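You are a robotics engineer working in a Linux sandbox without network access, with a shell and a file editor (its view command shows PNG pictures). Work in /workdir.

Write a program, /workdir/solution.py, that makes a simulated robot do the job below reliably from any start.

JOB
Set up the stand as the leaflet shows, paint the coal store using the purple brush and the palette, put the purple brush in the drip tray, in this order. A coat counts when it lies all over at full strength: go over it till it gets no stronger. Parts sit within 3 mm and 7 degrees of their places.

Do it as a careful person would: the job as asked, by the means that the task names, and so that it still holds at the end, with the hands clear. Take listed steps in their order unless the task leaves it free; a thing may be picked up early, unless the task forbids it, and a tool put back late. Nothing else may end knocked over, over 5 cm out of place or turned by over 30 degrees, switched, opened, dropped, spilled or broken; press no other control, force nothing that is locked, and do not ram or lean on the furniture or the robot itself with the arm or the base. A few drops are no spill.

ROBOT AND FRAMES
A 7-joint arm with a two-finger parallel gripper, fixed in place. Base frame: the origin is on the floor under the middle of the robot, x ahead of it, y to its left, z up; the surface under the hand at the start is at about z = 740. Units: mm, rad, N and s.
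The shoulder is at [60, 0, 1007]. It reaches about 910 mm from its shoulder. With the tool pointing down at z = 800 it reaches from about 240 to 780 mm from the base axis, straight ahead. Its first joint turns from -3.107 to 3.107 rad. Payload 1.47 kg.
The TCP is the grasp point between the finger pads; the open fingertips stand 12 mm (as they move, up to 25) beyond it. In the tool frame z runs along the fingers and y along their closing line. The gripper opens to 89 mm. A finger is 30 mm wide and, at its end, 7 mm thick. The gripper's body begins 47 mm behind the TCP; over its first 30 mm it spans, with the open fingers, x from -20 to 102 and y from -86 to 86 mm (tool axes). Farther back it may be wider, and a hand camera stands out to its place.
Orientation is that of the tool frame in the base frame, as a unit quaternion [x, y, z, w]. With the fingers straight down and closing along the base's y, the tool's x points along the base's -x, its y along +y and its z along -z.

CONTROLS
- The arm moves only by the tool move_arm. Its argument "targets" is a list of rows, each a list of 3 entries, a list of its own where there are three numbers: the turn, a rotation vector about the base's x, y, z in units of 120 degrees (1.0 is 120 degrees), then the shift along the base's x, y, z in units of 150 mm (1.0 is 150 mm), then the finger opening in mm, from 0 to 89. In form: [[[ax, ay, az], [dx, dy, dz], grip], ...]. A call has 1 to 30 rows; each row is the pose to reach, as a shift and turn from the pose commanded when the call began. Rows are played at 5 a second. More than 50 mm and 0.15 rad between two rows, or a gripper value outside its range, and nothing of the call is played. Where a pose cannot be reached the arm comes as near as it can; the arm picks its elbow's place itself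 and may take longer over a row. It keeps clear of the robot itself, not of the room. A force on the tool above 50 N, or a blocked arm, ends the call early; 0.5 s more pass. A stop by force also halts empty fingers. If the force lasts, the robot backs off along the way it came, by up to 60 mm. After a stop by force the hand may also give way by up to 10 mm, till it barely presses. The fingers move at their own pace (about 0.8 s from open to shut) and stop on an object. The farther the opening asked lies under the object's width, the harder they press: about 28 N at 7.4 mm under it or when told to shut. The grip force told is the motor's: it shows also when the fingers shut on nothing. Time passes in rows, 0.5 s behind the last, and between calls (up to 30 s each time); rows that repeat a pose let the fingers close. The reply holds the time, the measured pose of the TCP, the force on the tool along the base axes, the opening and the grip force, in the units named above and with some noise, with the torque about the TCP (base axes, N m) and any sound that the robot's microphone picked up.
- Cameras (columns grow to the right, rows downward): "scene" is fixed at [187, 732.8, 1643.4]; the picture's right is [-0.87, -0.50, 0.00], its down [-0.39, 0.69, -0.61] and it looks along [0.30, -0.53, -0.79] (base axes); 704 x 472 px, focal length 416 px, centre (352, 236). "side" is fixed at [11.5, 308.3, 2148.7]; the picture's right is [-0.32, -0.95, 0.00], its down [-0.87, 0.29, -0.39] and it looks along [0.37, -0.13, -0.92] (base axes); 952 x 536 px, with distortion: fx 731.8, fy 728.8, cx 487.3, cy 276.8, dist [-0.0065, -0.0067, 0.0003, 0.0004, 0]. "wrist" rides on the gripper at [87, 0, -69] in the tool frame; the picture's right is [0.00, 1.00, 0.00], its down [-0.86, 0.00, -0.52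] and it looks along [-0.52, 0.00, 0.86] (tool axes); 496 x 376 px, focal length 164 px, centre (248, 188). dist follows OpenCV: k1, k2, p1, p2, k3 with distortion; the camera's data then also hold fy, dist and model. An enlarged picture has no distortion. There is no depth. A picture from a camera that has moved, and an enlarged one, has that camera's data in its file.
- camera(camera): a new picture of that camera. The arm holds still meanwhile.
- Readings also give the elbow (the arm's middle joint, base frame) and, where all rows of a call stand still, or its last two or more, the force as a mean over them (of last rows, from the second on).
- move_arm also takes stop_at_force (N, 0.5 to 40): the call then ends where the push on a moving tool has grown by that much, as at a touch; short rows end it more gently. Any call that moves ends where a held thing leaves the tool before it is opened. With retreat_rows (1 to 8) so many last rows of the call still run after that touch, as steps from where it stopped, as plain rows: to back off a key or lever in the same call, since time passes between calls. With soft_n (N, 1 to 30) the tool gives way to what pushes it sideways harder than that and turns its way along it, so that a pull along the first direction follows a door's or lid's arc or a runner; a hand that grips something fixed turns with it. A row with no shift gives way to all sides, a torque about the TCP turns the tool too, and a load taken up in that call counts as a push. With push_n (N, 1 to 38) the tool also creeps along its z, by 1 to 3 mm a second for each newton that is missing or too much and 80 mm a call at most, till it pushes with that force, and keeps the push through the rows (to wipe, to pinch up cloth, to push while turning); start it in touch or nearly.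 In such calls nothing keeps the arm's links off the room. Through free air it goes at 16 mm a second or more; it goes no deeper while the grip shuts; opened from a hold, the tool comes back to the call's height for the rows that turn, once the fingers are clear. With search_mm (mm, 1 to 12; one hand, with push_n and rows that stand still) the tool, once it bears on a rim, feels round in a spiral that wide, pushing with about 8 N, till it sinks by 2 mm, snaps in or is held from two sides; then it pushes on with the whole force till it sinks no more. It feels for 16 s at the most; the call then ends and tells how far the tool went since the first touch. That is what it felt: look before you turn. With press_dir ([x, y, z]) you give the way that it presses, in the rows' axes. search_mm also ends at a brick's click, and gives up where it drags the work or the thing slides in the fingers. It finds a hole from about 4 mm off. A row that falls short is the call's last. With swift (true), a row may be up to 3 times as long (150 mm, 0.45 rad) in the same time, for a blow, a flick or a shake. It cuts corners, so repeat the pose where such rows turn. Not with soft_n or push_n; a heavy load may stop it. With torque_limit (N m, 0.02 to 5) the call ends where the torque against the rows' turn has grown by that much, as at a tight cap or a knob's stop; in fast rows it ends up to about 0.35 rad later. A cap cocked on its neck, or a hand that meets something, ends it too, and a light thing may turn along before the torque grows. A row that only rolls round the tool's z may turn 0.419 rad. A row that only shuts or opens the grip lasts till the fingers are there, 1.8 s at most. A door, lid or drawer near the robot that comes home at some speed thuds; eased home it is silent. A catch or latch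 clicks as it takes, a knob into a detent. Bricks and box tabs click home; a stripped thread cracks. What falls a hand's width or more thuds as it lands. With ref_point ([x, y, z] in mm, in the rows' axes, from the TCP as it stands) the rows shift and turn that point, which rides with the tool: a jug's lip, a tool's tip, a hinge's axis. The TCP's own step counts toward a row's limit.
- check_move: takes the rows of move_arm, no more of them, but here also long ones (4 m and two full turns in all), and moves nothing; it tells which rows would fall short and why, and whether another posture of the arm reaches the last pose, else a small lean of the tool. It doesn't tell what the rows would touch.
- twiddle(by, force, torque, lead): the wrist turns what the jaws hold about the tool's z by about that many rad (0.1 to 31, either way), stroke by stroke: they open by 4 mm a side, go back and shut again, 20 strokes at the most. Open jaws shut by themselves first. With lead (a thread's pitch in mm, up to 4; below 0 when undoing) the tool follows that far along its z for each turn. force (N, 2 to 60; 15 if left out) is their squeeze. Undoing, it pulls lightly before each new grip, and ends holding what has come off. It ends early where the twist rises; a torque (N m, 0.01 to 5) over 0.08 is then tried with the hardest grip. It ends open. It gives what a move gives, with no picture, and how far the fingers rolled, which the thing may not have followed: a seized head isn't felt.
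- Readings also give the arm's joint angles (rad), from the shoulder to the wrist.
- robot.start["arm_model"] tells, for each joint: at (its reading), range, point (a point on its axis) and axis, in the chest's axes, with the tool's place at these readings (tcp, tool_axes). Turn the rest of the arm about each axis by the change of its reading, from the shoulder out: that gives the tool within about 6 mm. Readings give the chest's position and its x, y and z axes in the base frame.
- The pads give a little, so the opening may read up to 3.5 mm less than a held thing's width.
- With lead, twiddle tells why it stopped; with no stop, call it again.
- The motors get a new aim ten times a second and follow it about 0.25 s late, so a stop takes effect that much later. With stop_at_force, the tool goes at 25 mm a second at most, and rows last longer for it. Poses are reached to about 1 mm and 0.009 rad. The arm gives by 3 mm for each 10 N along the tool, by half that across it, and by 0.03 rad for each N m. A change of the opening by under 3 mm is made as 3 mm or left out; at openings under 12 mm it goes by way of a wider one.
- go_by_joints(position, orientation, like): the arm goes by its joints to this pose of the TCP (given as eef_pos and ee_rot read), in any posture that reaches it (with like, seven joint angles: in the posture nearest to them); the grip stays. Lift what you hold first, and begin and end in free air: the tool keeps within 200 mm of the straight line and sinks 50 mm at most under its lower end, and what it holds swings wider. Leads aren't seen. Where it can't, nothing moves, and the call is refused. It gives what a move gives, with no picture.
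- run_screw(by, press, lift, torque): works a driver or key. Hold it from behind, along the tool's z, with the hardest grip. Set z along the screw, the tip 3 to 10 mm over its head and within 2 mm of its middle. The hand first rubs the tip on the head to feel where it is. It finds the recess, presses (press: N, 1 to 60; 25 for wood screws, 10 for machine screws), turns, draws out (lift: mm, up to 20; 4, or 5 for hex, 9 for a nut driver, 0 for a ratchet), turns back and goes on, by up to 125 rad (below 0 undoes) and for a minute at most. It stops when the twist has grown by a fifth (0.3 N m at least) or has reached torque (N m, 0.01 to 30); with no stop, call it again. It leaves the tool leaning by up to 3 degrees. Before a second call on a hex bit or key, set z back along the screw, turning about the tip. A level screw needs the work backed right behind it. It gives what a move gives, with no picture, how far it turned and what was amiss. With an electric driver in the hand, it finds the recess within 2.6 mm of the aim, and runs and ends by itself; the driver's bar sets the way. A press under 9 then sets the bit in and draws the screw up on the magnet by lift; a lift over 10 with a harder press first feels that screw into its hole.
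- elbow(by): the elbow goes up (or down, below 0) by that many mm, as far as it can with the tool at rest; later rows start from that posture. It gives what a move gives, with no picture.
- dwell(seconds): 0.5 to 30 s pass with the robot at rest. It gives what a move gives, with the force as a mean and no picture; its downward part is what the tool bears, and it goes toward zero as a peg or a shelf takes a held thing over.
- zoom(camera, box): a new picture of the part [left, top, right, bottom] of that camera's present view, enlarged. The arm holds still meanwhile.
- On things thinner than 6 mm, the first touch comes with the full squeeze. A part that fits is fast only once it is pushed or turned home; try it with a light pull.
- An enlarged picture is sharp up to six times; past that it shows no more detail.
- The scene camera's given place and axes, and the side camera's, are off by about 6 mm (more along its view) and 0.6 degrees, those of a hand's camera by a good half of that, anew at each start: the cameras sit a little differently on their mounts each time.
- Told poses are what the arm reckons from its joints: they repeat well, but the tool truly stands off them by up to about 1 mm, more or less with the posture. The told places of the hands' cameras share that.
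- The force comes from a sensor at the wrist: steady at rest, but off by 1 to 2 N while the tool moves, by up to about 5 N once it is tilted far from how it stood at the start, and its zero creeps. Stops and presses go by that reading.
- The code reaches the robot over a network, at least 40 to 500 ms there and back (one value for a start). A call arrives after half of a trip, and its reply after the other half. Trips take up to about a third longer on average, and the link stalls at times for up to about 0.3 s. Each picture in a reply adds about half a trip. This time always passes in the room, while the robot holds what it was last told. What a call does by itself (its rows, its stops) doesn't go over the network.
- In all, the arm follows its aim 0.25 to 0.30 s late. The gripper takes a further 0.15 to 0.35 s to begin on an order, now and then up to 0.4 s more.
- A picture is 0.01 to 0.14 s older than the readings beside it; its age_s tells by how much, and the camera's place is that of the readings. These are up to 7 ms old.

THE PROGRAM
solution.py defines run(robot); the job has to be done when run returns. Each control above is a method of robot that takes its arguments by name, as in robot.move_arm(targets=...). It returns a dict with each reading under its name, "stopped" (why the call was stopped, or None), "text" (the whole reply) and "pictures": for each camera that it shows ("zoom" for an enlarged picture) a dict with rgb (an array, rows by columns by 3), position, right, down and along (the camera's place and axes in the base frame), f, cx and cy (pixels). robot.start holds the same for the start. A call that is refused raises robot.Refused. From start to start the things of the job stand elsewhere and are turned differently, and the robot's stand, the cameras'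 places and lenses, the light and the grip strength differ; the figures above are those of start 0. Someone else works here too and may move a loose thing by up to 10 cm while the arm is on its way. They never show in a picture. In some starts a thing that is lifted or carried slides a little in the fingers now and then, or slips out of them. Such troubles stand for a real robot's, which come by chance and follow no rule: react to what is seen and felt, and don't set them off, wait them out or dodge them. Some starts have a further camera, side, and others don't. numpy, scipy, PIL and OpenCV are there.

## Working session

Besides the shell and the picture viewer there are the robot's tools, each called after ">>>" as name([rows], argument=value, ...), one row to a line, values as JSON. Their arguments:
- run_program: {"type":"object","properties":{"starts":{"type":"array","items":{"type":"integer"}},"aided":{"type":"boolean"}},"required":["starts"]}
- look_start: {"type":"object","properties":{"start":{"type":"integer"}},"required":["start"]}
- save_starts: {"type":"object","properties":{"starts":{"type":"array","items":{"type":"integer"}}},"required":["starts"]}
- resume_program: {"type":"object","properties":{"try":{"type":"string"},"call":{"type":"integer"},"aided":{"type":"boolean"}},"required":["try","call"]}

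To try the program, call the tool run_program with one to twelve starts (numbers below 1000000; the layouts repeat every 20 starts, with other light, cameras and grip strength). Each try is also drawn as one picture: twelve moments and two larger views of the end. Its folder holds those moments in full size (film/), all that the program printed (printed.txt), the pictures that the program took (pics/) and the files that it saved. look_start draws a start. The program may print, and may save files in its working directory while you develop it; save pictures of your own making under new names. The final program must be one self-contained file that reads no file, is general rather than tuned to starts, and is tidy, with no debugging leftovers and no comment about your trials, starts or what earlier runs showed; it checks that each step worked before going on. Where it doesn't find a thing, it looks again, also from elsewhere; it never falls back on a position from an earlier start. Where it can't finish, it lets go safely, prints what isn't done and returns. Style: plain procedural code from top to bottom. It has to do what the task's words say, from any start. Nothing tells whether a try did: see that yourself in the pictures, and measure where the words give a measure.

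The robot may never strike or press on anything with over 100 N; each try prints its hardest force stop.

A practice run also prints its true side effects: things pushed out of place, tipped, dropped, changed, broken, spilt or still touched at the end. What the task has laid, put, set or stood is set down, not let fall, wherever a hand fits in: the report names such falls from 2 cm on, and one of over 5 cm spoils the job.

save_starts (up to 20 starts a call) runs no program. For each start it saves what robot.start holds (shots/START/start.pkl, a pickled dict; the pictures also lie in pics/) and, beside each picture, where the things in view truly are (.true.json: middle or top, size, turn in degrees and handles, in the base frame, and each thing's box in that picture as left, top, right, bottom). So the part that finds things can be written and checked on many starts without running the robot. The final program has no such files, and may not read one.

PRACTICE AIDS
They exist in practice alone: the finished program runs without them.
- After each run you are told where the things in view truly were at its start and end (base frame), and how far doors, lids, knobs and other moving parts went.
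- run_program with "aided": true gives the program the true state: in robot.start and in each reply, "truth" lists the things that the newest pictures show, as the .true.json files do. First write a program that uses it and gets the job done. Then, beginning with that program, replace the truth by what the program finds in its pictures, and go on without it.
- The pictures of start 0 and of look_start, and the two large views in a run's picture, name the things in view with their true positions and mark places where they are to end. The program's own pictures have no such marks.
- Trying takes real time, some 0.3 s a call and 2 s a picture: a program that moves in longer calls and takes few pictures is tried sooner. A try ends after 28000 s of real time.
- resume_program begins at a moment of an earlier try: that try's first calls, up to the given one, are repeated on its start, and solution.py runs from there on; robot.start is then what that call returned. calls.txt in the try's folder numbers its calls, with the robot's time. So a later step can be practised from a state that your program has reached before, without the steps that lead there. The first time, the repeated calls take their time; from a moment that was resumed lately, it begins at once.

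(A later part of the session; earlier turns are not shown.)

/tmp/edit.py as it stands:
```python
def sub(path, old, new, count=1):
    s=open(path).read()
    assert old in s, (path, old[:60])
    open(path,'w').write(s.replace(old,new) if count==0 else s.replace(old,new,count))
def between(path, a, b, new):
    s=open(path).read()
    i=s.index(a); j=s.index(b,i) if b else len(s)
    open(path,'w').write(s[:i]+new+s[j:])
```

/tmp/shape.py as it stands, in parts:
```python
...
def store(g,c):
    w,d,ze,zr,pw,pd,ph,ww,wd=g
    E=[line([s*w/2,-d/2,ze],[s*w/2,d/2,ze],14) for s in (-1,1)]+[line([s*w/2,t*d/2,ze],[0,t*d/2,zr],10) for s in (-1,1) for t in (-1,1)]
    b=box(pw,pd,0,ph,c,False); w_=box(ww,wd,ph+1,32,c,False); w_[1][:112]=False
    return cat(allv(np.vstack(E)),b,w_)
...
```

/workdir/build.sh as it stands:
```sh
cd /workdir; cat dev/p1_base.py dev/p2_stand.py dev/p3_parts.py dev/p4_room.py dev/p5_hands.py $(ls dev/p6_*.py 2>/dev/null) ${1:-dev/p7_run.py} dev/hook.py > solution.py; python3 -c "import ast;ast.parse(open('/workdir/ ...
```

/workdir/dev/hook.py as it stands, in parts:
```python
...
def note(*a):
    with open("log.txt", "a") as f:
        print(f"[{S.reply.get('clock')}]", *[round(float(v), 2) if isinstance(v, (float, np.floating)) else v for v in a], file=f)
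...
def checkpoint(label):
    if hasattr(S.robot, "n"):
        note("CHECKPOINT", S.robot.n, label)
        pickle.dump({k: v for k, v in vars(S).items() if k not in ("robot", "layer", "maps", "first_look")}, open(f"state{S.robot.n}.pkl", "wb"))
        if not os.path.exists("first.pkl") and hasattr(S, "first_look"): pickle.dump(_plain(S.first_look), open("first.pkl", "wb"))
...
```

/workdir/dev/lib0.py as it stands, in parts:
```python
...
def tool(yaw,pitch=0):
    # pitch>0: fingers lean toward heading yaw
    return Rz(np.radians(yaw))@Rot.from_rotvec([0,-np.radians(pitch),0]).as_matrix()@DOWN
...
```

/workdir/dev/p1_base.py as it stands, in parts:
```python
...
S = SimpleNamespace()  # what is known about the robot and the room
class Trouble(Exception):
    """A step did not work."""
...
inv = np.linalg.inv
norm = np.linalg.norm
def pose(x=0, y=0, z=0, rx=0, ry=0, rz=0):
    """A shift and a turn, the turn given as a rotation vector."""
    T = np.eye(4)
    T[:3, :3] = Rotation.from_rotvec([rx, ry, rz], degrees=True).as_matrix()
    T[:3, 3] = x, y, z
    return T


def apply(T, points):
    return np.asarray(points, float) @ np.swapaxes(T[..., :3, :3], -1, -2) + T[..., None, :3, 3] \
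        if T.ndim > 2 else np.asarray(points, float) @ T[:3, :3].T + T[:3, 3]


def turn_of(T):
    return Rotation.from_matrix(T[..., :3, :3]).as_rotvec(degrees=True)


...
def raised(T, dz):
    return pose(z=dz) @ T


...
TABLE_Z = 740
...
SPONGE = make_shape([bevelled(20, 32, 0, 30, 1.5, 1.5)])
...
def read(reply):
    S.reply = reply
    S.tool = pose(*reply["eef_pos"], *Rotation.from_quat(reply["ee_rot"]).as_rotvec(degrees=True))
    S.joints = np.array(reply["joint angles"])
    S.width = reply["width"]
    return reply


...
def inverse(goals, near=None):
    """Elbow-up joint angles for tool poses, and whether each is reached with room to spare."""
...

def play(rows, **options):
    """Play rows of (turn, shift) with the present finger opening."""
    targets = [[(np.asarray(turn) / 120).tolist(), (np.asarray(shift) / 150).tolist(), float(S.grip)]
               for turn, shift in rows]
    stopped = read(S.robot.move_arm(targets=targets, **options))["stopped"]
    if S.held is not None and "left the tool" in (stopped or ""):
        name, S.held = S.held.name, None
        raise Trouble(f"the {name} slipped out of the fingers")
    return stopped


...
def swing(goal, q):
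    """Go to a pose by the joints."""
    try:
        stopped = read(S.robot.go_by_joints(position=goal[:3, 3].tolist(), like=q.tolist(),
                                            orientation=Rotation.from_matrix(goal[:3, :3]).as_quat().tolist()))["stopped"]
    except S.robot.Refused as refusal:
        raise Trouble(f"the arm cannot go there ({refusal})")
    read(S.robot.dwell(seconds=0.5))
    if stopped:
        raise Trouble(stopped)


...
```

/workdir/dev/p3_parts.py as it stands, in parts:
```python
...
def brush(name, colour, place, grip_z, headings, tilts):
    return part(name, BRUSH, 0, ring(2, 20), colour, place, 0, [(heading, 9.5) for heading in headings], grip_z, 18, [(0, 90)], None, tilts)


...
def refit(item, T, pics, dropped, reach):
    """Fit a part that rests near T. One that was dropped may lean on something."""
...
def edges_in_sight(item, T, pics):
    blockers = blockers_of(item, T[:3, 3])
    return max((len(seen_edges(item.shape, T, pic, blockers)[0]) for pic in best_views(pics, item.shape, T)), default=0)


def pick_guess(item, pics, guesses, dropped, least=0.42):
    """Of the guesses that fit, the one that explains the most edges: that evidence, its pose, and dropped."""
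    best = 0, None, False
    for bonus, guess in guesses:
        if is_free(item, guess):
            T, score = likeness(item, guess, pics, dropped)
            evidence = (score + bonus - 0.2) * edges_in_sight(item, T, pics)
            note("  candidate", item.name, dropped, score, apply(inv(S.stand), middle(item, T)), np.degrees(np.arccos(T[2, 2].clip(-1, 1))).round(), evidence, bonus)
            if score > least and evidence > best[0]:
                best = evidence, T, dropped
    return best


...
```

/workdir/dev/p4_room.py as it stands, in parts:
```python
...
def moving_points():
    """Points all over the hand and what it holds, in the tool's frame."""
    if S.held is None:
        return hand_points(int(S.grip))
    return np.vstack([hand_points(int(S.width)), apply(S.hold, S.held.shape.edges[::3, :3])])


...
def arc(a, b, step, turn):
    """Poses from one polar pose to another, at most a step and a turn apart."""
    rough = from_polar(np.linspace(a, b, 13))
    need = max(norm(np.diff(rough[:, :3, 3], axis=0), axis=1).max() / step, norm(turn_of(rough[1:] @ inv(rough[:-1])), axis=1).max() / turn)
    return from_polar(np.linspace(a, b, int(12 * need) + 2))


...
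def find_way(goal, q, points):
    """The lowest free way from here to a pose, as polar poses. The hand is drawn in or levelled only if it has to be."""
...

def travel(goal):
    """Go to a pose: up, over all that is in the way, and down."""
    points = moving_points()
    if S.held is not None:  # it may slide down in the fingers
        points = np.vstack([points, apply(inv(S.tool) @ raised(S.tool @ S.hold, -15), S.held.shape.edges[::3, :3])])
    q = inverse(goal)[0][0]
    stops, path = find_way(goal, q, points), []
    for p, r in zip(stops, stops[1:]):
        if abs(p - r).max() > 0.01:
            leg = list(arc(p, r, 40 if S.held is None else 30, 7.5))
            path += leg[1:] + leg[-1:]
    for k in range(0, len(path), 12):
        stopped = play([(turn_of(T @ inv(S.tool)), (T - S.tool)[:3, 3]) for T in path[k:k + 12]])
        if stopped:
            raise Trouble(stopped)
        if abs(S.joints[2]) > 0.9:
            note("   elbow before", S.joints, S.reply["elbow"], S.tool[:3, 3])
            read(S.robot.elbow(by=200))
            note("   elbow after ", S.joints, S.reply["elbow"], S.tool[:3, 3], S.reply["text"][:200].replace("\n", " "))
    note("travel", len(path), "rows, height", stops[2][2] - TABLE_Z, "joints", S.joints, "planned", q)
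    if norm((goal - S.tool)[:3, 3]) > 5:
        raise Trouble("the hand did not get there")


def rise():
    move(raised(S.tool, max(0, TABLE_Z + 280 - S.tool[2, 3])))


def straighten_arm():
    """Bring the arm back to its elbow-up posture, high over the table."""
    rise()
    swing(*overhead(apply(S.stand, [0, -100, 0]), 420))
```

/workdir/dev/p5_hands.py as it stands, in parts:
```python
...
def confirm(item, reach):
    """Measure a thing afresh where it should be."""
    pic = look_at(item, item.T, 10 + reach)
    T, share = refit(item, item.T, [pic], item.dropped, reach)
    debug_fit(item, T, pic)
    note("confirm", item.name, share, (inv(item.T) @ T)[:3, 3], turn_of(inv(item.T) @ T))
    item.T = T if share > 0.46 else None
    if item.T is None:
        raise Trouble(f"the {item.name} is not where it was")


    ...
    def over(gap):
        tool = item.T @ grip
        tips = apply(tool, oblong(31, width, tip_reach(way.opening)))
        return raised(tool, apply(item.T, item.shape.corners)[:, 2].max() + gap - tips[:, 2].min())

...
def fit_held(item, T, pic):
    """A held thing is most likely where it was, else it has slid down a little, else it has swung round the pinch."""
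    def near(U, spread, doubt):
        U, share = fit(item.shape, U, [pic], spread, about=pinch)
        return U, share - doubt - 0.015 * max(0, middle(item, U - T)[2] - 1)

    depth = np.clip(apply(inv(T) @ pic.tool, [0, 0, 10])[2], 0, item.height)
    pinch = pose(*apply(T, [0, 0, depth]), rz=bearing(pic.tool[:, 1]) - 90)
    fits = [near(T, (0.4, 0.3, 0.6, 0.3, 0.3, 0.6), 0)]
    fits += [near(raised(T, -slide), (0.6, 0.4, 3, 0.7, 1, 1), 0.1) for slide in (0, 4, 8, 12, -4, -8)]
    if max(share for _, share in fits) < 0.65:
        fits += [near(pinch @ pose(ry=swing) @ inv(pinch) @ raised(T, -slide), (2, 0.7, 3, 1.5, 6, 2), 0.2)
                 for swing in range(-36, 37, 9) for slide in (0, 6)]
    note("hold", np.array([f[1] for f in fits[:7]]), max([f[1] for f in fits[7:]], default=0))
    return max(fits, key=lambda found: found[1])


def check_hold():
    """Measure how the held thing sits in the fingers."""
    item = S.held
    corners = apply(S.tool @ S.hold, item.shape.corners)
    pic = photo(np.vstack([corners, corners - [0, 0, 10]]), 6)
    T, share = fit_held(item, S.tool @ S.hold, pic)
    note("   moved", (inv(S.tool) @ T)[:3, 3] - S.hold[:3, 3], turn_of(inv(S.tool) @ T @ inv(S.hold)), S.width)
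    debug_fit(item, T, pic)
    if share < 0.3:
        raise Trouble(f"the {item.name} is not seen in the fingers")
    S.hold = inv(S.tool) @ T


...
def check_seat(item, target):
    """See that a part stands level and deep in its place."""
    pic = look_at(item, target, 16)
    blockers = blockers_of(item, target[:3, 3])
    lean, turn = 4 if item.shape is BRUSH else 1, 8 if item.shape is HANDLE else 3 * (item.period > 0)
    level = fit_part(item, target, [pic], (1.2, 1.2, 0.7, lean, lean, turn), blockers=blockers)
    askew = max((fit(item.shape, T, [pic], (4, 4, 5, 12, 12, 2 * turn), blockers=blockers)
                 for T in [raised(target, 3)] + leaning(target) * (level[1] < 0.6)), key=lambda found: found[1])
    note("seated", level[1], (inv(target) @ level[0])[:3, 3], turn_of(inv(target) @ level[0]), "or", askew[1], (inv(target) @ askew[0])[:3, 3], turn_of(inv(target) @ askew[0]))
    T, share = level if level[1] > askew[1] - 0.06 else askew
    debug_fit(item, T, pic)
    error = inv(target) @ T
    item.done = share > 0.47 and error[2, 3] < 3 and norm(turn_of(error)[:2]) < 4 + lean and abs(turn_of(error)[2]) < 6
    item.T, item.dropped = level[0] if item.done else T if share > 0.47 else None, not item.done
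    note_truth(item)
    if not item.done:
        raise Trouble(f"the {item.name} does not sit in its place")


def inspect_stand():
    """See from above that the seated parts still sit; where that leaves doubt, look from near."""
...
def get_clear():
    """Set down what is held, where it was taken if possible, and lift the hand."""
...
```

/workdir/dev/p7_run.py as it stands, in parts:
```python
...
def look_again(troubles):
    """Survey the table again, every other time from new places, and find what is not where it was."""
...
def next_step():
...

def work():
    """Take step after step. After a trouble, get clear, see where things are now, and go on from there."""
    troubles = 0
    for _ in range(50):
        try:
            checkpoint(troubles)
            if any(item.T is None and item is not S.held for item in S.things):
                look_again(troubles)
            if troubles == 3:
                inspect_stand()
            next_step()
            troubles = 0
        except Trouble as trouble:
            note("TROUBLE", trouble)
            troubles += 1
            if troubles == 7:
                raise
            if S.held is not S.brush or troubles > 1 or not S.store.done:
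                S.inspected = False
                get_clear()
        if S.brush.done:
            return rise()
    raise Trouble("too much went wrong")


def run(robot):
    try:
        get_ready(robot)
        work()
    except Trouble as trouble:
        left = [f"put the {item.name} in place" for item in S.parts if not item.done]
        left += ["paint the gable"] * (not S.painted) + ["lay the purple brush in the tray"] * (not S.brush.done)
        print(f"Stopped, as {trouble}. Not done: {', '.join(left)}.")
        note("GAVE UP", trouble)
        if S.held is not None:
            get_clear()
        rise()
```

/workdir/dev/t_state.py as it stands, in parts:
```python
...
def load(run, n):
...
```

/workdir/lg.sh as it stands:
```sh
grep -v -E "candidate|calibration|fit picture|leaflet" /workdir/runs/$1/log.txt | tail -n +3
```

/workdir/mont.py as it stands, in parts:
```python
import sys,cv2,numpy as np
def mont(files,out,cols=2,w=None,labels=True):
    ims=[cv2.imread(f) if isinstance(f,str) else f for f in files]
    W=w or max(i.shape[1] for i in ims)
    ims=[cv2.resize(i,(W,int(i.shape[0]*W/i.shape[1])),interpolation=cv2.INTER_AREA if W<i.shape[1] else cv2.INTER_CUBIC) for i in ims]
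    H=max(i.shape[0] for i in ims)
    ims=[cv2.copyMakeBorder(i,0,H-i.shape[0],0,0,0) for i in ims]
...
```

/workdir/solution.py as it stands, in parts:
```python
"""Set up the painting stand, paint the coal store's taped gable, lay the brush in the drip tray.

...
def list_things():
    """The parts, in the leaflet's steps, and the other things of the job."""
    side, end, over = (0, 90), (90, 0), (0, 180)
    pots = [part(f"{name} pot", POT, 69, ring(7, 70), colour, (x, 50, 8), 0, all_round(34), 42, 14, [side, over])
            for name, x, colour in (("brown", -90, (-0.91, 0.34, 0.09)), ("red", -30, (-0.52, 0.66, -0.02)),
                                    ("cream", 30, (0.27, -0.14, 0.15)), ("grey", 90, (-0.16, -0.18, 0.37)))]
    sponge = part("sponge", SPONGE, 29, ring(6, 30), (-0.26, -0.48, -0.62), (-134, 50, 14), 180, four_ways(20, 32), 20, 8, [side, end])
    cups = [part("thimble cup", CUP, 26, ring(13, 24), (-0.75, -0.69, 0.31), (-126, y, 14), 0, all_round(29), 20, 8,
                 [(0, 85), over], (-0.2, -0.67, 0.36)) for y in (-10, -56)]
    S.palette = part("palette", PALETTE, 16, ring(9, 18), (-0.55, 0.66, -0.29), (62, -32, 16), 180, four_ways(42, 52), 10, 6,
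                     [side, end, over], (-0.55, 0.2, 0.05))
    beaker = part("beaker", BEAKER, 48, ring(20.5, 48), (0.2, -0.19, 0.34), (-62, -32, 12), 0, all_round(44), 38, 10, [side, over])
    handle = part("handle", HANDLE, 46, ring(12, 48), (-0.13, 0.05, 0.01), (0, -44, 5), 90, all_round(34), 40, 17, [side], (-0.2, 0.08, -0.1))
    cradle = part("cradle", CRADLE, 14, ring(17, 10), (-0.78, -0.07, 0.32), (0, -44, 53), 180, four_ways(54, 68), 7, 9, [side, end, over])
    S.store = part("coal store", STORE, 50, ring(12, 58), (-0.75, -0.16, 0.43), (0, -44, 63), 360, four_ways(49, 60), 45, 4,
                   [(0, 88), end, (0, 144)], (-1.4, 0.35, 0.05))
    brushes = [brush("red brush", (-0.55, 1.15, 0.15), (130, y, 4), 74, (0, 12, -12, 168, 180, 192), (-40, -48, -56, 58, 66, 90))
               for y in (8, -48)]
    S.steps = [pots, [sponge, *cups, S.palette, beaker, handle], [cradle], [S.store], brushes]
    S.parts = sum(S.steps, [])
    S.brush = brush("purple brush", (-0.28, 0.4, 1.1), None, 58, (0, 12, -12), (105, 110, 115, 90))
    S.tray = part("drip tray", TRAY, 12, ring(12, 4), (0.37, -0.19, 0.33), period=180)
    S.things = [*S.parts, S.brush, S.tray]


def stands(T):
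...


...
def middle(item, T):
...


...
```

```bash
cd /workdir && sh lg.sh 045_start35 | grep -v neighbour | awk -F'[][]' '$2>640 && $2<740' | cut -c1-220 | head -30; echo; grep -c "elbow before" runs/04[145]_*/log.txt | tr '\n' ' '; echo; grep -h "travel" runs/04[145]_*/log.txt | python3 -c "
import sys,re,numpy as np
r=[]
for l in sys.stdin:
    m=re.search(r'joints \[(.*?)\] planned \[(.*?)\]',l)
    r.append([float(x) for x in m.group(1).split()]+[float(x) for x in m.group(2).split()])
r=np.array(r); np.set_printoptions(precision=2,suppress=True,linewidth=200)
print(len(r)); k=np.argsort(-abs(r[:,2]))[:25]; print(r[k])"
```

```text
[650.7] travel 45 rows, height 135.2 joints [ 2.03  0.55 -0.59  2.17 -1.3   0.89  2.54] planned [ 1.53  0.47 -0.03  2.16 -1.48  1.12  2.58]
[650.7] hold [0.7  0.63 0.63 0.32 0.26 0.64 0.63] 0
[650.7]    moved [0.13 0.14 0.06] [ 0.    0.11 -0.03] 48.8
[657.3]   pressed 2.4 [1.3, -0.4, 1.3] [0.86, -0.76, -0.24] None
[660.1]   pressed 0.0 [0.5, -1.1, -0.1] [0.6, -1.04, -0.14] None
[660.1]       AT coal store [-300.04 -139.54   33.61] tilt 0 hand [-315.28 -158.38   44.91]
[663.9] confirm coal store 0.75 [ 0.32  0.02 -0.03] [ 0.    0.   -0.08]
[668.5]    elbow before [ 2.08 -0.19 -1.    2.54 -0.69  0.24  0.62] [111.9, -2.8, 1299.8] [260.4 435.3 907.9]
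[669.6]    elbow after  [ 2.07 -0.19 -0.99  2.54 -0.69  0.24  0.63] [111.9, -2.8, 1299.8] [260.7 435.2 907.6] clock: 669.6 eef_pos: [260.7, 435.2, 907.6] ee_rot: [0.836, 0.486, 0.218, -0.128] wrist_force: [0.3, -0.3, 1.8
[672.9]    elbow before [ 3.06 -0.48 -1.6   2.12 -0.76  1.37 -0.55] [202.0, 41.0, 1266.0] [228.5 388.8 907.9]
[674.0]    elbow after  [ 3.06 -0.48 -1.6   2.12 -0.76  1.37 -0.54] [201.0, 42.1, 1266.0] [228.8 388.5 907.8] clock: 674.0 eef_pos: [228.8, 388.5, 907.8] ee_rot: [0.378, 0.91, -0.066, 0.16] wrist_force: [-0.1, -0.4, 0.1]
[675.3]    elbow before [ 3.07 -0.46 -1.62  2.12 -0.74  1.35 -0.56] [195.0, 42.8, 1269.0] [229.7 389.1 907.9]
[676.4]    elbow after  [ 3.07 -0.46 -1.62  2.12 -0.74  1.35 -0.56] [195.0, 42.8, 1269.0] [229.7 389.  907.9] clock: 676.4 eef_pos: [229.7, 389.0, 907.9] ee_rot: [0.378, 0.91, -0.066, 0.16] wrist_force: [0.1, -0.6, 0.0] 
[676.4] travel 29 rows, height 167.63 joints [ 3.07 -0.46 -1.62  2.12 -0.74  1.35 -0.56] planned [ 1.3   0.21 -0.01  2.24 -0.39  0.9  -0.79]
[676.4] TROUBLE the hand did not get there
[686.7] CHECKPOINT 336 1
[692.2] travel 16 rows, height 336.9 joints [ 0.95  0.23  0.36  2.23 -0.47  0.94 -0.72] planned [ 1.3   0.21 -0.01  2.24 -0.39  0.9  -0.79]
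[692.2] confirm coal store 0.74 [-0.29  0.16 -0.01] [ 0.    0.   -0.07]
[692.2] tape? [-1.37  0.26 -0.9 ]
[692.2] plan coal store 0.95 tilt 0.0 at [ 0.  0. 45.] width 60 74 place [ -0. -44.  63.] -0.0
[698.6] travel 11 rows, height 77.9 joints [ 0.82  0.37  0.28  1.95 -0.14  0.84 -0.47] planned [ 1.08  0.36  0.    1.95  0.    0.84 -0.57]
[698.6] confirm coal store 0.86 [0.28 0.46 0.22] [0.   0.   0.07]
[701.1] confirm coal store 0.82 [ 0.29  0.06 -0.19] [0.   0.   0.01]
[707.0] gripped 59.1 27.4 [-0.6, -0.1, 0.9]
[712.7] travel 18 rows, height 90.3 joints [ 0.38  0.6   0.23  1.46 -0.14  1.09 -1.72] planned [ 0.55  0.59  0.    1.46  0.    1.09 -1.8 ]
[712.7] hold [0.8  0.71 0.71 0.29 0.26 0.7  0.38] 0
[712.7]    moved [ 0.44 -0.   -0.5 ] [-0.03  0.03  0.16] 59.1
[712.7] base here 0.88 [-0.06  0.15 -0.86] [0.   0.   0.03]
[716.4]   free [-0.2, -0.4, -0.5] None
[719.2]   pressed 4.4 [-0.1, -0.3, -0.8] [-0.18, -0.35, -0.66] None

runs/041_start20/log.txt:0 runs/041_start21/log.txt:1 runs/041_start22/log.txt:0 runs/041_start23/log.txt:1 runs/041_start24/log.txt:0 runs/041_start25/log.txt:1 runs/041_start26/log.txt:3 runs/041_start27/log.txt:0 runs/041_start28/log.txt:1 runs/041_start29/log.txt:1 runs/044_start26/log.txt:5 runs/045_start30/log.txt:5 runs/045_start31/log.txt:6 runs/045_start32/log.txt:8 runs/045_start33/log.txt:6 runs/045_start34/log.txt:0 runs/045_start35/log.txt:4 runs/045_start36/log.txt:1 runs/045_start37/log.txt:3 runs/045_start38/log.txt:5 runs/045_start39/log.txt:0 
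1262
[[ 2.75 -0.65 -3.03  2.03  1.03  1.77 -2.72 -0.31  0.64  0.02  2.03  1.06  1.81 -2.73]
 [-2.76 -0.8   2.89  1.23  0.59  1.71  0.58  0.21  0.78  0.02  1.24  0.44  1.65  0.67]
 [ 2.75 -0.49 -2.69  1.97  1.01  1.02 -2.26 -0.02  0.45  0.03  1.96  1.17  1.15 -2.32]
 [ 2.65 -0.45 -2.61  2.04  0.83  1.18 -2.33 -0.04  0.4   0.02  2.02  0.99  1.33 -2.42]
 [ 2.23 -0.22 -2.29  2.48  1.15  0.96 -2.51 -0.08  0.15  0.    2.47  1.25  1.1  -2.55]
 [ 1.37 -0.17 -2.26  2.44  1.06  1.07 -2.44 -0.91  0.12  0.    2.43  1.14  1.18 -2.49]
 [ 2.46 -0.19 -1.97  2.39  0.64  1.   -2.29  0.47  0.08  0.    2.37  0.79  1.11 -2.4 ]
 [ 3.07 -0.46 -1.62  2.12 -0.74  1.35 -0.56  1.3   0.21 -0.01  2.24 -0.39  0.9  -0.79]
 [ 1.75 -0.11 -1.6   2.6   1.61  0.57 -2.58  0.14  0.   -0.01  2.6   1.66  0.67 -2.58]
 [-0.22 -0.18  0.99  2.69 -1.38  0.82  2.47  0.77 -0.09  0.02  2.68 -1.45  0.96  2.48]
 [ 0.06 -0.13  0.93  2.49  0.16  0.74  0.34  0.98 -0.08 -0.    2.49  0.    0.73  0.46]
 [ 0.98 -0.17 -0.92  2.56 -0.22  0.69 -0.64  0.07 -0.11 -0.    2.56  0.    0.68 -0.81]
 [ 0.28 -0.01 -0.89  2.53  0.2   1.   -2.28 -0.61 -0.   -0.    2.53  0.21  1.   -2.29]
 [ 0.72  0.43 -0.89  2.13  0.59  1.31  0.16 -0.12  0.28  0.01  2.15  0.3   1.18  0.4 ]
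 [-0.32  1.28  0.89  0.93 -0.16  0.75 -1.13  0.04  1.12  0.07  0.87  0.81  0.88 -1.5 ]
 [-0.11  0.41  0.87  2.03 -0.58  1.11 -0.5   0.69  0.28 -0.01  2.05 -0.24  1.   -0.74]
 [ 0.26 -0.15 -0.87  2.51  0.08  1.1  -2.16 -0.61 -0.09 -0.    2.5   0.2   1.12 -2.26]
 [ 0.55  0.75 -0.86  1.72  1.1   1.91 -2.71 -0.13  0.55  0.02  1.76  0.74  1.58 -2.5 ]
 [ 0.72  0.27 -0.85  2.23  0.29  0.75 -0.94 -0.11  0.18  0.    2.24  0.    0.73 -0.73]
 [ 0.47  0.4   0.83  2.28 -1.33  1.56  2.62  1.25  0.27 -0.01  2.29 -1.17  1.32  2.56]
 [-0.13  0.61  0.81  1.79 -0.53  0.97 -0.41  0.55  0.45  0.    1.82  0.    0.86 -0.76]
 [ 0.86 -0.17 -0.81  2.57 -0.75  0.67 -1.45  0.04 -0.12  0.01  2.58 -0.57  0.6  -1.58]
 [ 1.26  0.21 -0.8   2.3   0.22  0.7  -1.26  0.47  0.15 -0.    2.31 -0.    0.68 -1.1 ]
 [ 0.8   0.18  0.79  2.27 -0.19  0.75 -1.29  1.58  0.13 -0.    2.28 -0.    0.74 -1.43]
 [ 1.54  0.58 -0.78  1.84  0.5   0.93  1.33  0.86  0.43  0.    1.87  0.    0.84  1.65]]
```

```bash
cd /workdir && echo 39; sh lg.sh 045_start39 | grep -v neighbour | awk -F'[][]' '$2>400 && $2<540' | cut -c1-200 | head -30; echo 33;  sh lg.sh 045_start33 | awk -F'[][]' '$2>200 && $2<260' | cut -c1-200 | head -20; echo 34; awk -F'[][]' '$2>420 && $2<475' runs/045_start34/log.txt | grep -v "candidate" | cut -c1-200 | head; grep -h "candidate red brush" runs/045_start38/log.txt | head -40 | cut -c1-150
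```

```text
39
[401.5] seated 0.91 [-0.6  -0.38 -0.11] [ 0.21 -0.06 -0.  ] or 0.91 [-0.63 -0.46 -0.15] [ 0.16  0.   -0.  ]
[402.8]       TRUTH brush washing beaker [-62.08 -32.74  36.14] yaw -164.98 tilt 0 foot [752.0, 800.0]
[402.8] CHECKPOINT 246 0
[402.8] plan handle 3.14 tilt 15.0 at [-0.    0.   46.59] width 34 48 place [ -0. -44.   5.] 90.0
[404.9]       AT wooden painting handle [105.45 115.11  28.14] tilt 0 hand [ 56.1  108.16 106.54]
[408.3] travel 12 rows, height 123.6 joints [ 0.64  0.64 -0.1   1.58  0.16  0.66 -0.26] planned [ 0.55  0.64  0.    1.57  0.06  0.67 -0.2 ]
[408.3]       AT wooden painting handle [114.64 115.82  28.14] tilt 0 hand [ 56.1  108.16 106.54]
[408.3] confirm handle 0.19 [-3.69  5.88 -0.03] [  0.     0.   -10.96]
[408.3] TROUBLE the handle is not where it was
[408.3]       AT wooden painting handle [130.9  117.95  28.14] tilt 0 hand [ 55.81 108.16 106.74]
[417.0] CHECKPOINT 254 1
[439.4] plan handle 3.16 tilt 0.0 at [ 0.    0.   43.42] width 34 48 place [ -0. -44.   5.] 0.0
[474.4] travel 9 rows, height 336.3 joints [ 0.5   1.03 -0.08  0.83  0.07  1.28  1.16] planned [0.46 1.02 0.   0.84 0.   1.28 1.18]
[474.4] confirm handle 0.79 [ 0.08 -0.46  0.01] [ 0.    0.   -2.73]
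[476.7] confirm handle 0.82 [0.06 0.36 0.06] [0.   0.   1.43]
[482.2] gripped 33.7 17.1 [0.0, 0.2, -0.1]
[488.3] travel 19 rows, height 163.8 joints [ 0.63  0.31 -0.02  2.03  0.02  0.8   1.12] planned [0.6  0.31 0.   2.03 0.   0.8  1.13]
[488.3] hold [0.2  0.23 0.23 0.23 0.24 0.13 0.08] 0.27
[488.3]    moved [-23.54  -1.1   -0.17] [  1.58 -36.32   0.53] 33.3
[488.3] TROUBLE the handle is not seen in the fingers
[494.6] travel 16 rows, height 153.8 joints [ 0.5   1.04 -0.07  0.87  0.06  1.23  1.18] planned [0.46 1.04 0.   0.87 0.   1.23 1.21]
[504.9] CHECKPOINT 311 2
[528.1] plan handle 3.26 tilt 0.0 at [-0.   -0.   43.42] width 34 48 place [ -0. -44.   5.] 0.0
33
[200.3]       TRUTH stubby red paint pot [-31.55  50.59  43.65] yaw 140.15 tilt 0 foot [748.0, 818.0]
[200.3] CHECKPOINT 97 0
[200.3] plan cream pot 1.2 tilt 0.0 at [-0. -0. 42.] width 34 48 place [30. 50.  8.] 30.0
[200.3] plan cream pot 1.2 tilt 0.0 at [-0. -0. 42.] width 34 48 place [30. 50.  8.] 30.0
[210.4] travel 21 rows, height 123.6 joints [ 0.73  0.01  0.52  2.39 -0.01  0.74 -0.31] planned [ 1.25  0.01 -0.    2.39 -0.    0.74 -0.32]
[210.4] confirm cream pot 0.86 [-0.7   0.38  0.23] [0. 0. 0.]
[210.4]    neighbour grey pot 0.84 50 262
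[210.4]    neighbour sponge 0.84 100 231
[210.4]    neighbour red brush 0.0 37 237
[210.4] TROUBLE the red brush is not where it was
[221.5] CHECKPOINT 107 1
34
[420.6]       TRUTH palette [ 61.98 -31.09  25.83] yaw 179.93 tilt 0 foot [756.0, 774.0]
[420.6] CHECKPOINT 219 0
[420.6] plan beaker 1.16 tilt 0.0 at [ 0. -0. 38.] width 44 58 place [-62. -32.  12.] 0.0
[420.6] plan beaker 1.16 tilt 0.0 at [ 0. -0. 38.] width 44 58 place [-62. -32.  12.] 0.0
[423.4]       AT brush washing beaker [-302.05  -52.64   24.83] tilt 0 hand [-270.73 -118.88  101.23]
[426.7] travel 11 rows, height 91.3 joints [ 0.72  0.89  0.33  1.13 -0.28  1.16  0.  ] planned [ 0.91  0.86 -0.    1.14 -0.    1.14 -0.13]
[426.7]    fit picture 41
[426.7] confirm beaker 0.05 [-2.3 -0.6 -0. ] [0. 0. 0.]
[426.7] TROUBLE the beaker is not where it was
[437.5] CHECKPOINT 227 1
[72.1]   candidate red brush False 0.47 [-107.08 -158.36   15.82] 90.0 171.09 0.5
[72.1]   candidate red brush False 0.38 [-107.32 -116.91   16.17] 90.0 150.5 0.5
[72.1]   candidate red brush False 0.38 [-107.32 -116.91   16.17] 90.0 150.5 0.5
[178.9]   candidate red brush False 0.35 [-107.2  -117.18   15.89] 90.0 143.57 0.5
[178.9]   candidate red brush True -0.55 [ -66.8  -158.95    4.82] 90.0 -119.08 0.0
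[178.9]   candidate red brush True -0.47 [ -71.83 -158.8     6.22] 84.0 -113.26 -0.11
[178.9]   candidate red brush True -0.34 [237.32 287.19  31.37] 92.0 -126.75 -0.17
[178.9]   candidate red brush True -0.4 [237.43 289.66  27.24] 90.0 -137.09 -0.19
[178.9]   candidate red brush True -0.42 [236.21 290.33  26.43] 98.0 -146.92 -0.2
[178.9]   candidate red brush True -0.46 [239.3  274.72  27.08] 90.0 -187.9 -0.21
[178.9]   candidate red brush True -0.53 [ -70.33 -162.35   12.21] 91.0 -152.42 -0.21
[178.9]   candidate red brush True -0.53 [236.01 289.54  16.05] 90.0 -166.75 -0.22
[178.9]   candidate red brush True -0.54 [223.18 278.95  29.97] 83.0 -196.27 -0.22
[178.9]   candidate red brush True -0.58 [298.87 244.85  26.99] 90.0 -128.81 -0.23
[178.9]   candidate red brush True -0.44 [129.     9.01  79.03] 0.0 -121.14 -0.0
[178.9]   candidate red brush True -0.36 [153.52   7.7   82.43] 27.0 -123.62 -0.05
[178.9]   candidate red brush True -0.35 [143.66  20.5   79.3 ] 18.0 -113.81 -0.05
[178.9]   candidate red brush True -0.42 [128.29  24.21  79.33] 18.0 -127.94 -0.05
[178.9]   candidate red brush True -0.14 [121.03  17.01  81.48] 10.0 -73.35 -0.05
[178.9]   candidate red brush True -9.71 [109.     8.18  70.34] 23.0 -1852.49 -0.05
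[178.9]   candidate red brush True -0.33 [119.81 -11.56  77.9 ] 20.0 -111.82 -0.05
[178.9]   candidate red brush True -0.37 [130.19 -10.79  79.16] 18.0 -117.86 -0.05
[178.9]   candidate red brush True -0.41 [139.63  -9.43  73.64] 19.0 -121.5 -0.05
[178.9]   candidate red brush True -0.41 [161.6    7.97  70.11] 36.0 -125.13 -0.05
[178.9]   candidate red brush True -0.31 [173.77  41.    67.28] 28.0 -111.16 -0.05
[178.9]   candidate red brush True -0.6 [133.89  55.25  70.05] 36.0 -160.07 -0.05
[178.9]   candidate red brush True -0.24 [109.35  28.2   69.66] 36.0 -90.49 -0.05
[178.9]   candidate red brush True -0.49 [90.8   7.05 69.62] 35.0 -138.98 -0.05
[178.9]   candidate red brush True -0.41 [104.31 -16.35  70.41] 36.0 -126.28 -0.05
[178.9]   candidate red brush True -0.53 [130.8  -24.17  70.16] 36.0 -148.49 -0.05
[178.9]   candidate red brush True -0.45 [152.77 -16.74  70.17] 36.0 -135.0 -0.05
[178.9]   candidate red brush True -0.43 [130.48 -49.07  78.94] 0.0 -120.53 -0.0
[178.9]   candidate red brush True -0.37 [149.62 -45.87  79.11] 18.0 -119.16 -0.05
[178.9]   candidate red brush True -0.33 [140.3  -38.96  80.12] 13.0 -110.87 -0.05
[178.9]   candidate red brush True -0.18 [122.07 -33.04  78.53] 17.0 -80.73 -0.05
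[178.9]   candidate red brush True -0.19 [121.9  -33.22  78.48] 17.0 -83.44 -0.05
[178.9]   candidate red brush True -0.51 [116.2  -41.96  80.42] 18.0 -147.92 -0.05
[178.9]   candidate red brush True -0.41 [114.51 -59.81  78.22] 18.0 -125.58 -0.05
[178.9]   candidate red brush True -0.43 [131.89 -65.06  79.63] 18.0 -129.87 -0.05
[178.9]   candidate red brush True -0.28 [140.54 -58.62  81.31] 14.0 -100.53 -0.05
```

```bash
cd /workdir && awk -F'[][]' '$2>470 && $2<600' runs/045_start39/log.txt | grep -E "fit picture|AT|TRUTH|candidate handle False" | cut -c1-170; ls runs/045_start39/fit*handle.jpg; python3 mont.py tmp_m.png 3 520 $(ls runs/045_start39/fit*handle.jpg | head -7)
```

```text
[474.4]    fit picture 51
[476.7]    fit picture 52
[488.3]    fit picture 53
[528.1]   candidate handle False 0.72 [130.35 120.76  28.27] 0.0 149.9 0.08
[528.1]   candidate handle False 0.06 [ 10.51 -46.98  28.7 ] 0.0 -12.16 0.08
[528.1]   candidate handle False 0.36 [-41.49   9.39  28.4 ] 0.0 47.97 0.08
[563.6]    fit picture 54
[565.8]    fit picture 55
[576.7]    fit picture 56
[576.7]    fit picture 57
[587.3]       AT wooden painting handle [  0.15 -44.03  33.14] tilt 0 hand [  0.72 -43.75  47.04]
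[590.6]    fit picture 58
[592.3]       TRUTH wooden painting handle [  0.15 -44.03  33.14] yaw -89.98 tilt 0 foot [745.0, 802.0]
[598.6]    fit picture 59
runs/045_start39/fit050_handle.jpg
runs/045_start39/fit051_handle.jpg
runs/045_start39/fit052_handle.jpg
runs/045_start39/fit053_handle.jpg
runs/045_start39/fit054_handle.jpg
runs/045_start39/fit055_handle.jpg
runs/045_start39/fit056_handle.jpg
runs/045_start39/fit058_handle.jpg
```

View /workdir/tmp_m.png

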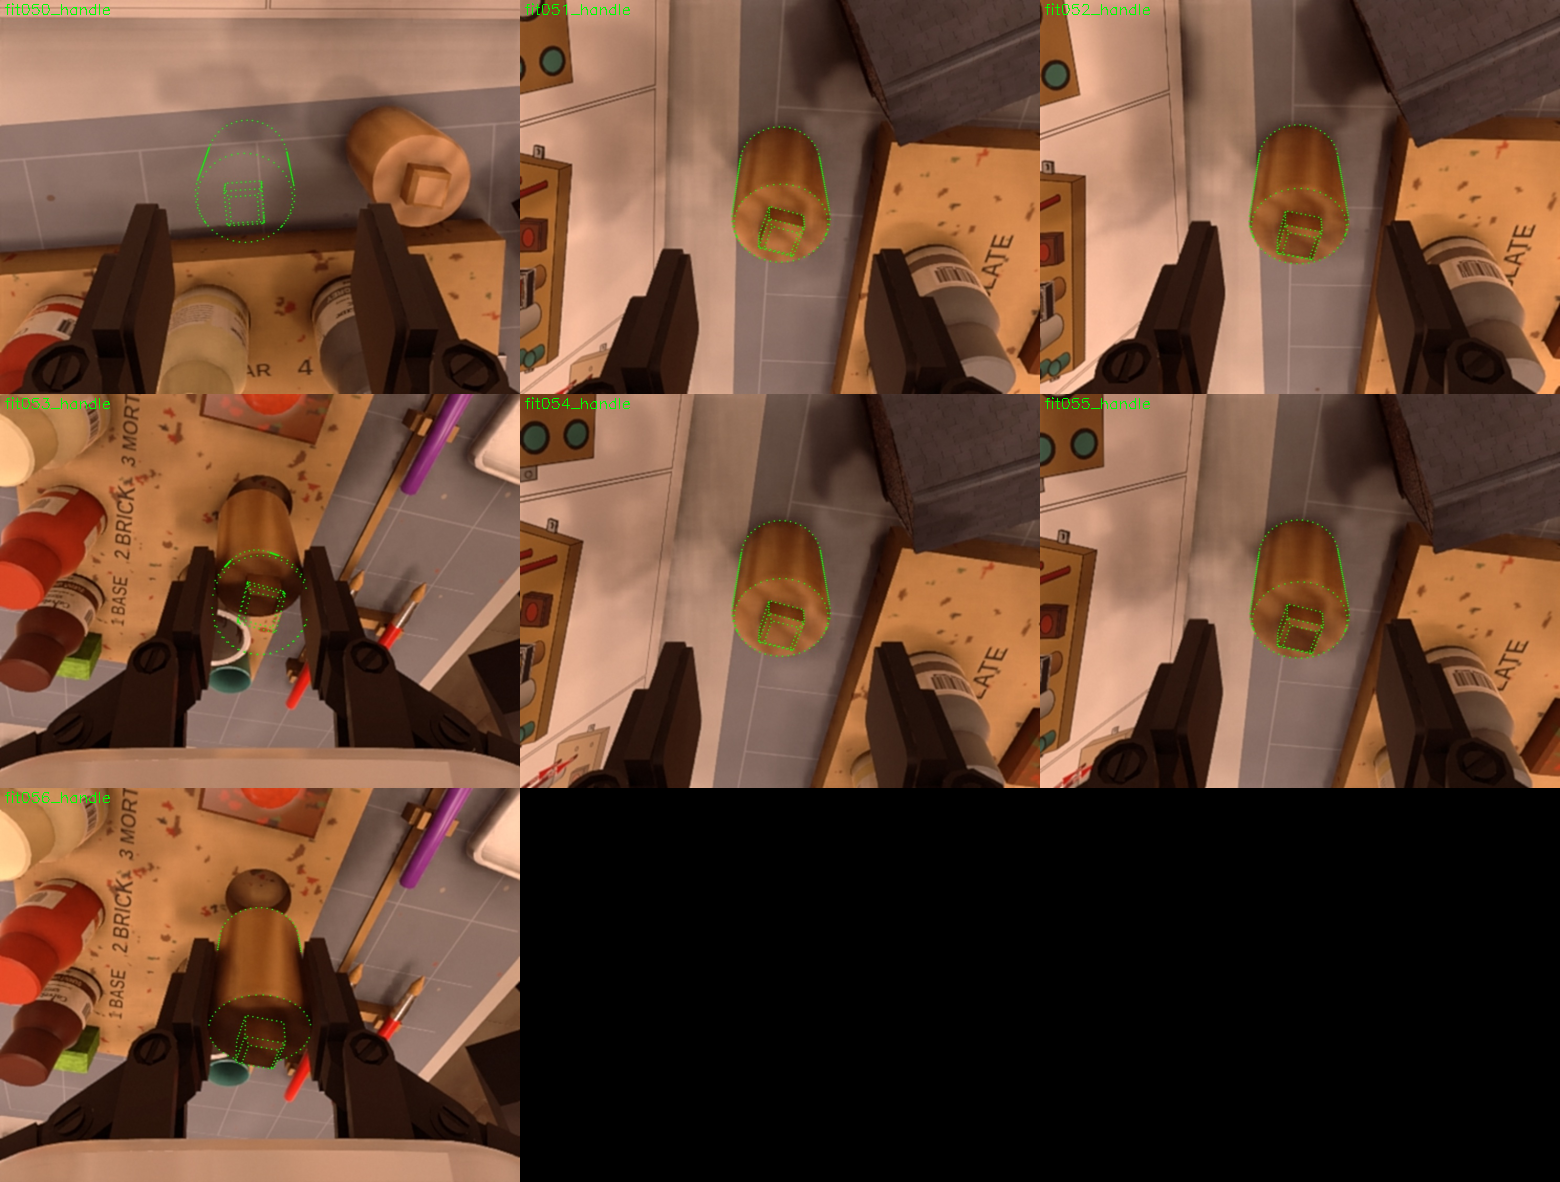

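```bash
cd /workdir && cp -r dev dev_bak5 && python3 - <<'E'
import sys; sys.path.insert(0,'dev')
from edit import *
# refused calls become troubles
sub('dev/p1_base.py','''def play(rows, **options):''','''def command(control, **arguments):
    """Call one of the robot's controls; return why it was stopped, if it was."""
    try:
        return read(getattr(S.robot, control)(**arguments))["stopped"]
    except S.robot.Refused as refusal:
        raise Trouble(f"the arm cannot go there ({refusal})")


def play(rows, **options):''')
sub('dev/p1_base.py','''    stopped = read(S.robot.move_arm(targets=targets, **options))["stopped"]
''','''    stopped = command("move_arm", targets=targets, **options)
''')
between('dev/p1_base.py','''    try:
        stopped = read(S.robot.go_by_joints''','''    if stopped:
        raise Trouble(stopped)''','''    stopped = command("go_by_joints", position=goal[:3, 3].tolist(), like=q.tolist(),
                      orientation=Rotation.from_matrix(goal[:3, :3]).as_quat().tolist())
    command("dwell", seconds=0.5)
''')
between('dev/p4_room.py','def travel(goal):','def rise():','''def follow_way(goal):
    """Go up, over all that is in the way, and down to a pose; return whether the arm could follow."""
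    points = moving_points()
    if S.held is not None:  # it may slide down in the fingers
        points = np.vstack([points, apply(inv(S.tool) @ raised(S.tool @ S.hold, -15), S.held.shape.edges[::3, :3])])
    q = inverse(goal)[0][0]
    stops, path = find_way(goal, q, points), []
    for p, r in zip(stops, stops[1:]):
        if abs(p - r).max() > 0.01:
            leg = list(arc(p, r, 40 if S.held is None else 30, 7.5))
            path += leg[1:] + leg[-1:]
    for k in range(0, len(path), 12):
        some = path[k:k + 12]
        if stopped := play([(turn_of(T @ inv(S.tool)), (T - S.tool)[:3, 3]) for T in some]):
            raise Trouble(stopped)
        note("   lag", norm((some[-1] - S.tool)[:3, 3]), norm(turn_of(some[-1] @ inv(S.tool))))
        if norm((some[-1] - S.tool)[:3, 3]) > 8:
            note("FELL SHORT", S.joints)
            return False
        if abs(S.joints[2]) > 0.9:
            note("   elbow before", S.joints, S.reply["elbow"], S.tool[:3, 3])
            command("elbow", by=200)
    note("travel", len(path), "rows, height", stops[2][2] - TABLE_Z, "joints", S.joints, "planned", q)
    return norm((goal - S.tool)[:3, 3]) < 5


def travel(goal):
    if not follow_way(goal):
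        straighten_arm()
        if not follow_way(goal):
            raise Trouble("the hand did not get there")


''')
# which way up
sub('dev/p3_parts.py','''def pick_guess(''','''def right_way_up(item, T, share, pic, reach):
    """From afar a part looks much the same turned over. A near picture tells which way explains more of its edges."""
    fits = [(T, share)]
    if item in S.parts and item.shape is not SPONGE:
        fits.append(refit(item, T @ pose(z=item.height, rx=180), [pic], item.dropped, reach))
    note("   way up", *[(round(share, 2), edges_in_sight(item, T, [pic])) for T, share in fits])
    return max(fits, key=lambda found: max(0, found[1] - 0.55) * edges_in_sight(item, found[0], [pic]))


def pick_guess(''')
sub('dev/p5_hands.py','''    T, share = refit(item, item.T, [pic], item.dropped, reach)
    debug_fit''','''    T, share = right_way_up(item, *refit(item, item.T, [pic], item.dropped, reach), pic, reach)
    debug_fit''')
sub('dev/p5_hands.py','''    T, share = level if level[1] > askew[1] - 0.06 else askew
''','''    T, share = right_way_up(item, *(level if level[1] > askew[1] - 0.06 else askew), pic, 2)
''')
sub('dev/p5_hands.py','for slide in (0, 4, 8, 12, -4, -8)]','for slide in (0, 4, 8, 12, 16, 20, 24, -4, -8)]')
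sub('dev/p5_hands.py','''np.array([f[1] for f in fits[:7]]), max([f[1] for f in fits[7:]], default=0))''','''np.array([f[1] for f in fits[:10]]), max([f[1] for f in fits[10:]], default=0))''')
sub('dev/p5_hands.py','corners - [0, 0, 10]]), 6)','corners - [0, 0, 15]]), 6)')
between('dev/p7_run.py','def work():','def run(robot):','''def work():
    """Take step after step. After a trouble, get clear, see where things are now, and go on from there."""
    troubles = 0
    for _ in range(60):
        try:
            if troubles > (S.held is S.brush and S.store.done):
                S.inspected = False
                get_clear()
            checkpoint(troubles)
            if any(item.T is None and item is not S.held for item in S.things):
                look_again(troubles)
            if troubles == 3:
                inspect_stand()
            next_step()
            troubles = 0
        except Trouble as trouble:
            note("TROUBLE", trouble)
            troubles += 1
            if troubles == 8:
                raise
        if S.brush.done:
            return rise()
    raise Trouble("too much went wrong")


''')
E
sh build.sh; cat dev/t_h6.py | head -40; cat dev/t_c27.py
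```

```text
from t_state import *
S.reply={}; list_things(); byname={t.name:t for t in S.things}
last=[None]; s.note=lambda *a: last.__setitem__(0,a)
res={}
for run,n,name,P,tr,e in pickle.load(open('/tmp/holds.pkl','rb'))[int(sys.argv[1])::2]:
    if name.endswith(('pot','beaker','handle')) and norm(e)<2 and n%3: continue
    d=pickle.load(open(f'/workdir/runs/{run}/fit{n:03d}.pkl','rb')); item=byname[name]
    T,sh=fit_held(item,P,d['pic'])
    F=pose(rz=bearing(d['pic'].tool[:,1])-90)[:3,:3]
    a=F.T@(tr['centre']-middle(item,T)); b=F.T@(tr['centre']-middle(item,d['T']))
    dt=round(np.degrees(np.arccos(T[2,2].clip(-1,1)))-tr['tilt'])
    res.setdefault(name.split()[-1],[]).append([e[0],a[0],b[0]])
    if abs(a[0])>1.9 or abs(a[2])>2.2 or abs(dt)>2: print(run,n,name,'prior',e.round(1),'new',a.round(1),dt,'logged',b.round(1),last[0][1].round(2),round(last[0][2],2))
for k,v in res.items(): print(k,len(v),np.mean(v,0).round(2),np.std(v,0).round(2))
from t_state import *
import time, cProfile, pstats
load('041_start27',300); S.reply={}
cup=[p for p in S.parts if p.shape is CUP and not p.done][0]
t=time.time()
cProfile.run('print(plan_seating(cup).cost, plan_detour(cup,False).cost, time.time()-t)','/tmp/prof')
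pstats.Stats('/tmp/prof').sort_stats('cumtime').print_stats(16)
```

```bash
cd /workdir && cat > dev/t_flip2.py <<'E'
import sys, glob, pickle, os, re
sys.path.insert(0, '/workdir')
import solution as s
from solution import *
last=[None]; s.note = lambda *a: last.__setitem__(0,a)
list_things()
items = {i.name: i for i in S.things}
n=0; close=[]
for f in sorted(glob.glob('/workdir/runs/04*/fit*.jpg')+glob.glob('/workdir/runs/03[6-9]*/fit*.jpg'))[::-1][int(sys.argv[1])::2]:
    name = os.path.basename(f)[7:-4].replace('_', ' ')
    if name not in items or name in ('sponge','purple brush','drip tray'): continue
    d = pickle.load(open(f[:f.rindex('/') + 7] + '.pkl', 'rb'))
    if d['held']: continue
    item, T, pic = items[name], d['T'], d['pic']
    if 'pot' in name and stands(T) and hash(f)%3: continue
    S.stand = d['stand']
    item.dropped=True
    T0,sh=refit(item,T,[pic],True,3)
    T1,_=right_way_up(item,T0,sh,pic,3); n+=1
    (a,na),(b,nb)=last[0][1:]
    tr = [t.get('tilt') for t in d['truth'] if name.split()[-1] in t['name'] and 'centre' in t and norm(np.array(t['centre']) - middle(item, T)) < 12]
    if T1 is not T0 or (b>0.55 and (a-.55)*na-(b-.55)*nb<12): print('FLIP' if T1 is not T0 else 'near', f[14:], tr, round(np.degrees(np.arccos(T[2, 2].clip(-1, 1)))), last[0][1:], flush=True)
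print(n)
E
(timeout 560 python3 dev/t_flip2.py 0 > /tmp/fl1.txt &  timeout 560 python3 dev/t_flip2.py 1 > /tmp/fl2.txt; wait); cat /tmp/fl1.txt /tmp/fl2.txt | sed 's/np.float64//g'
```

```text
Traceback (most recent call last):
  File "/workdir/dev/t_flip2.py", line 19, in <module>
    T1,_=right_way_up(item,T0,sh,pic,3); n+=1
         ~~~~~~~~~~~~^^^^^^^^^^^^^^^^^^
  File "/workdir/solution.py", line 799, in right_way_up
    if item in S.parts and item.shape is not SPONGE:
       ^^^^^^^^^^^^^^^
ValueError: The truth value of an array with more than one element is ambiguous. Use a.any() or a.all()
Traceback (most recent call last):
  File "/workdir/dev/t_flip2.py", line 19, in <module>
    T1,_=right_way_up(item,T0,sh,pic,3); n+=1
         ~~~~~~~~~~~~^^^^^^^^^^^^^^^^^^
  File "/workdir/solution.py", line 799, in right_way_up
    if item in S.parts and item.shape is not SPONGE:
       ^^^^^^^^^^^^^^^
ValueError: The truth value of an array with more than one element is ambiguous. Use a.any() or a.all()
```

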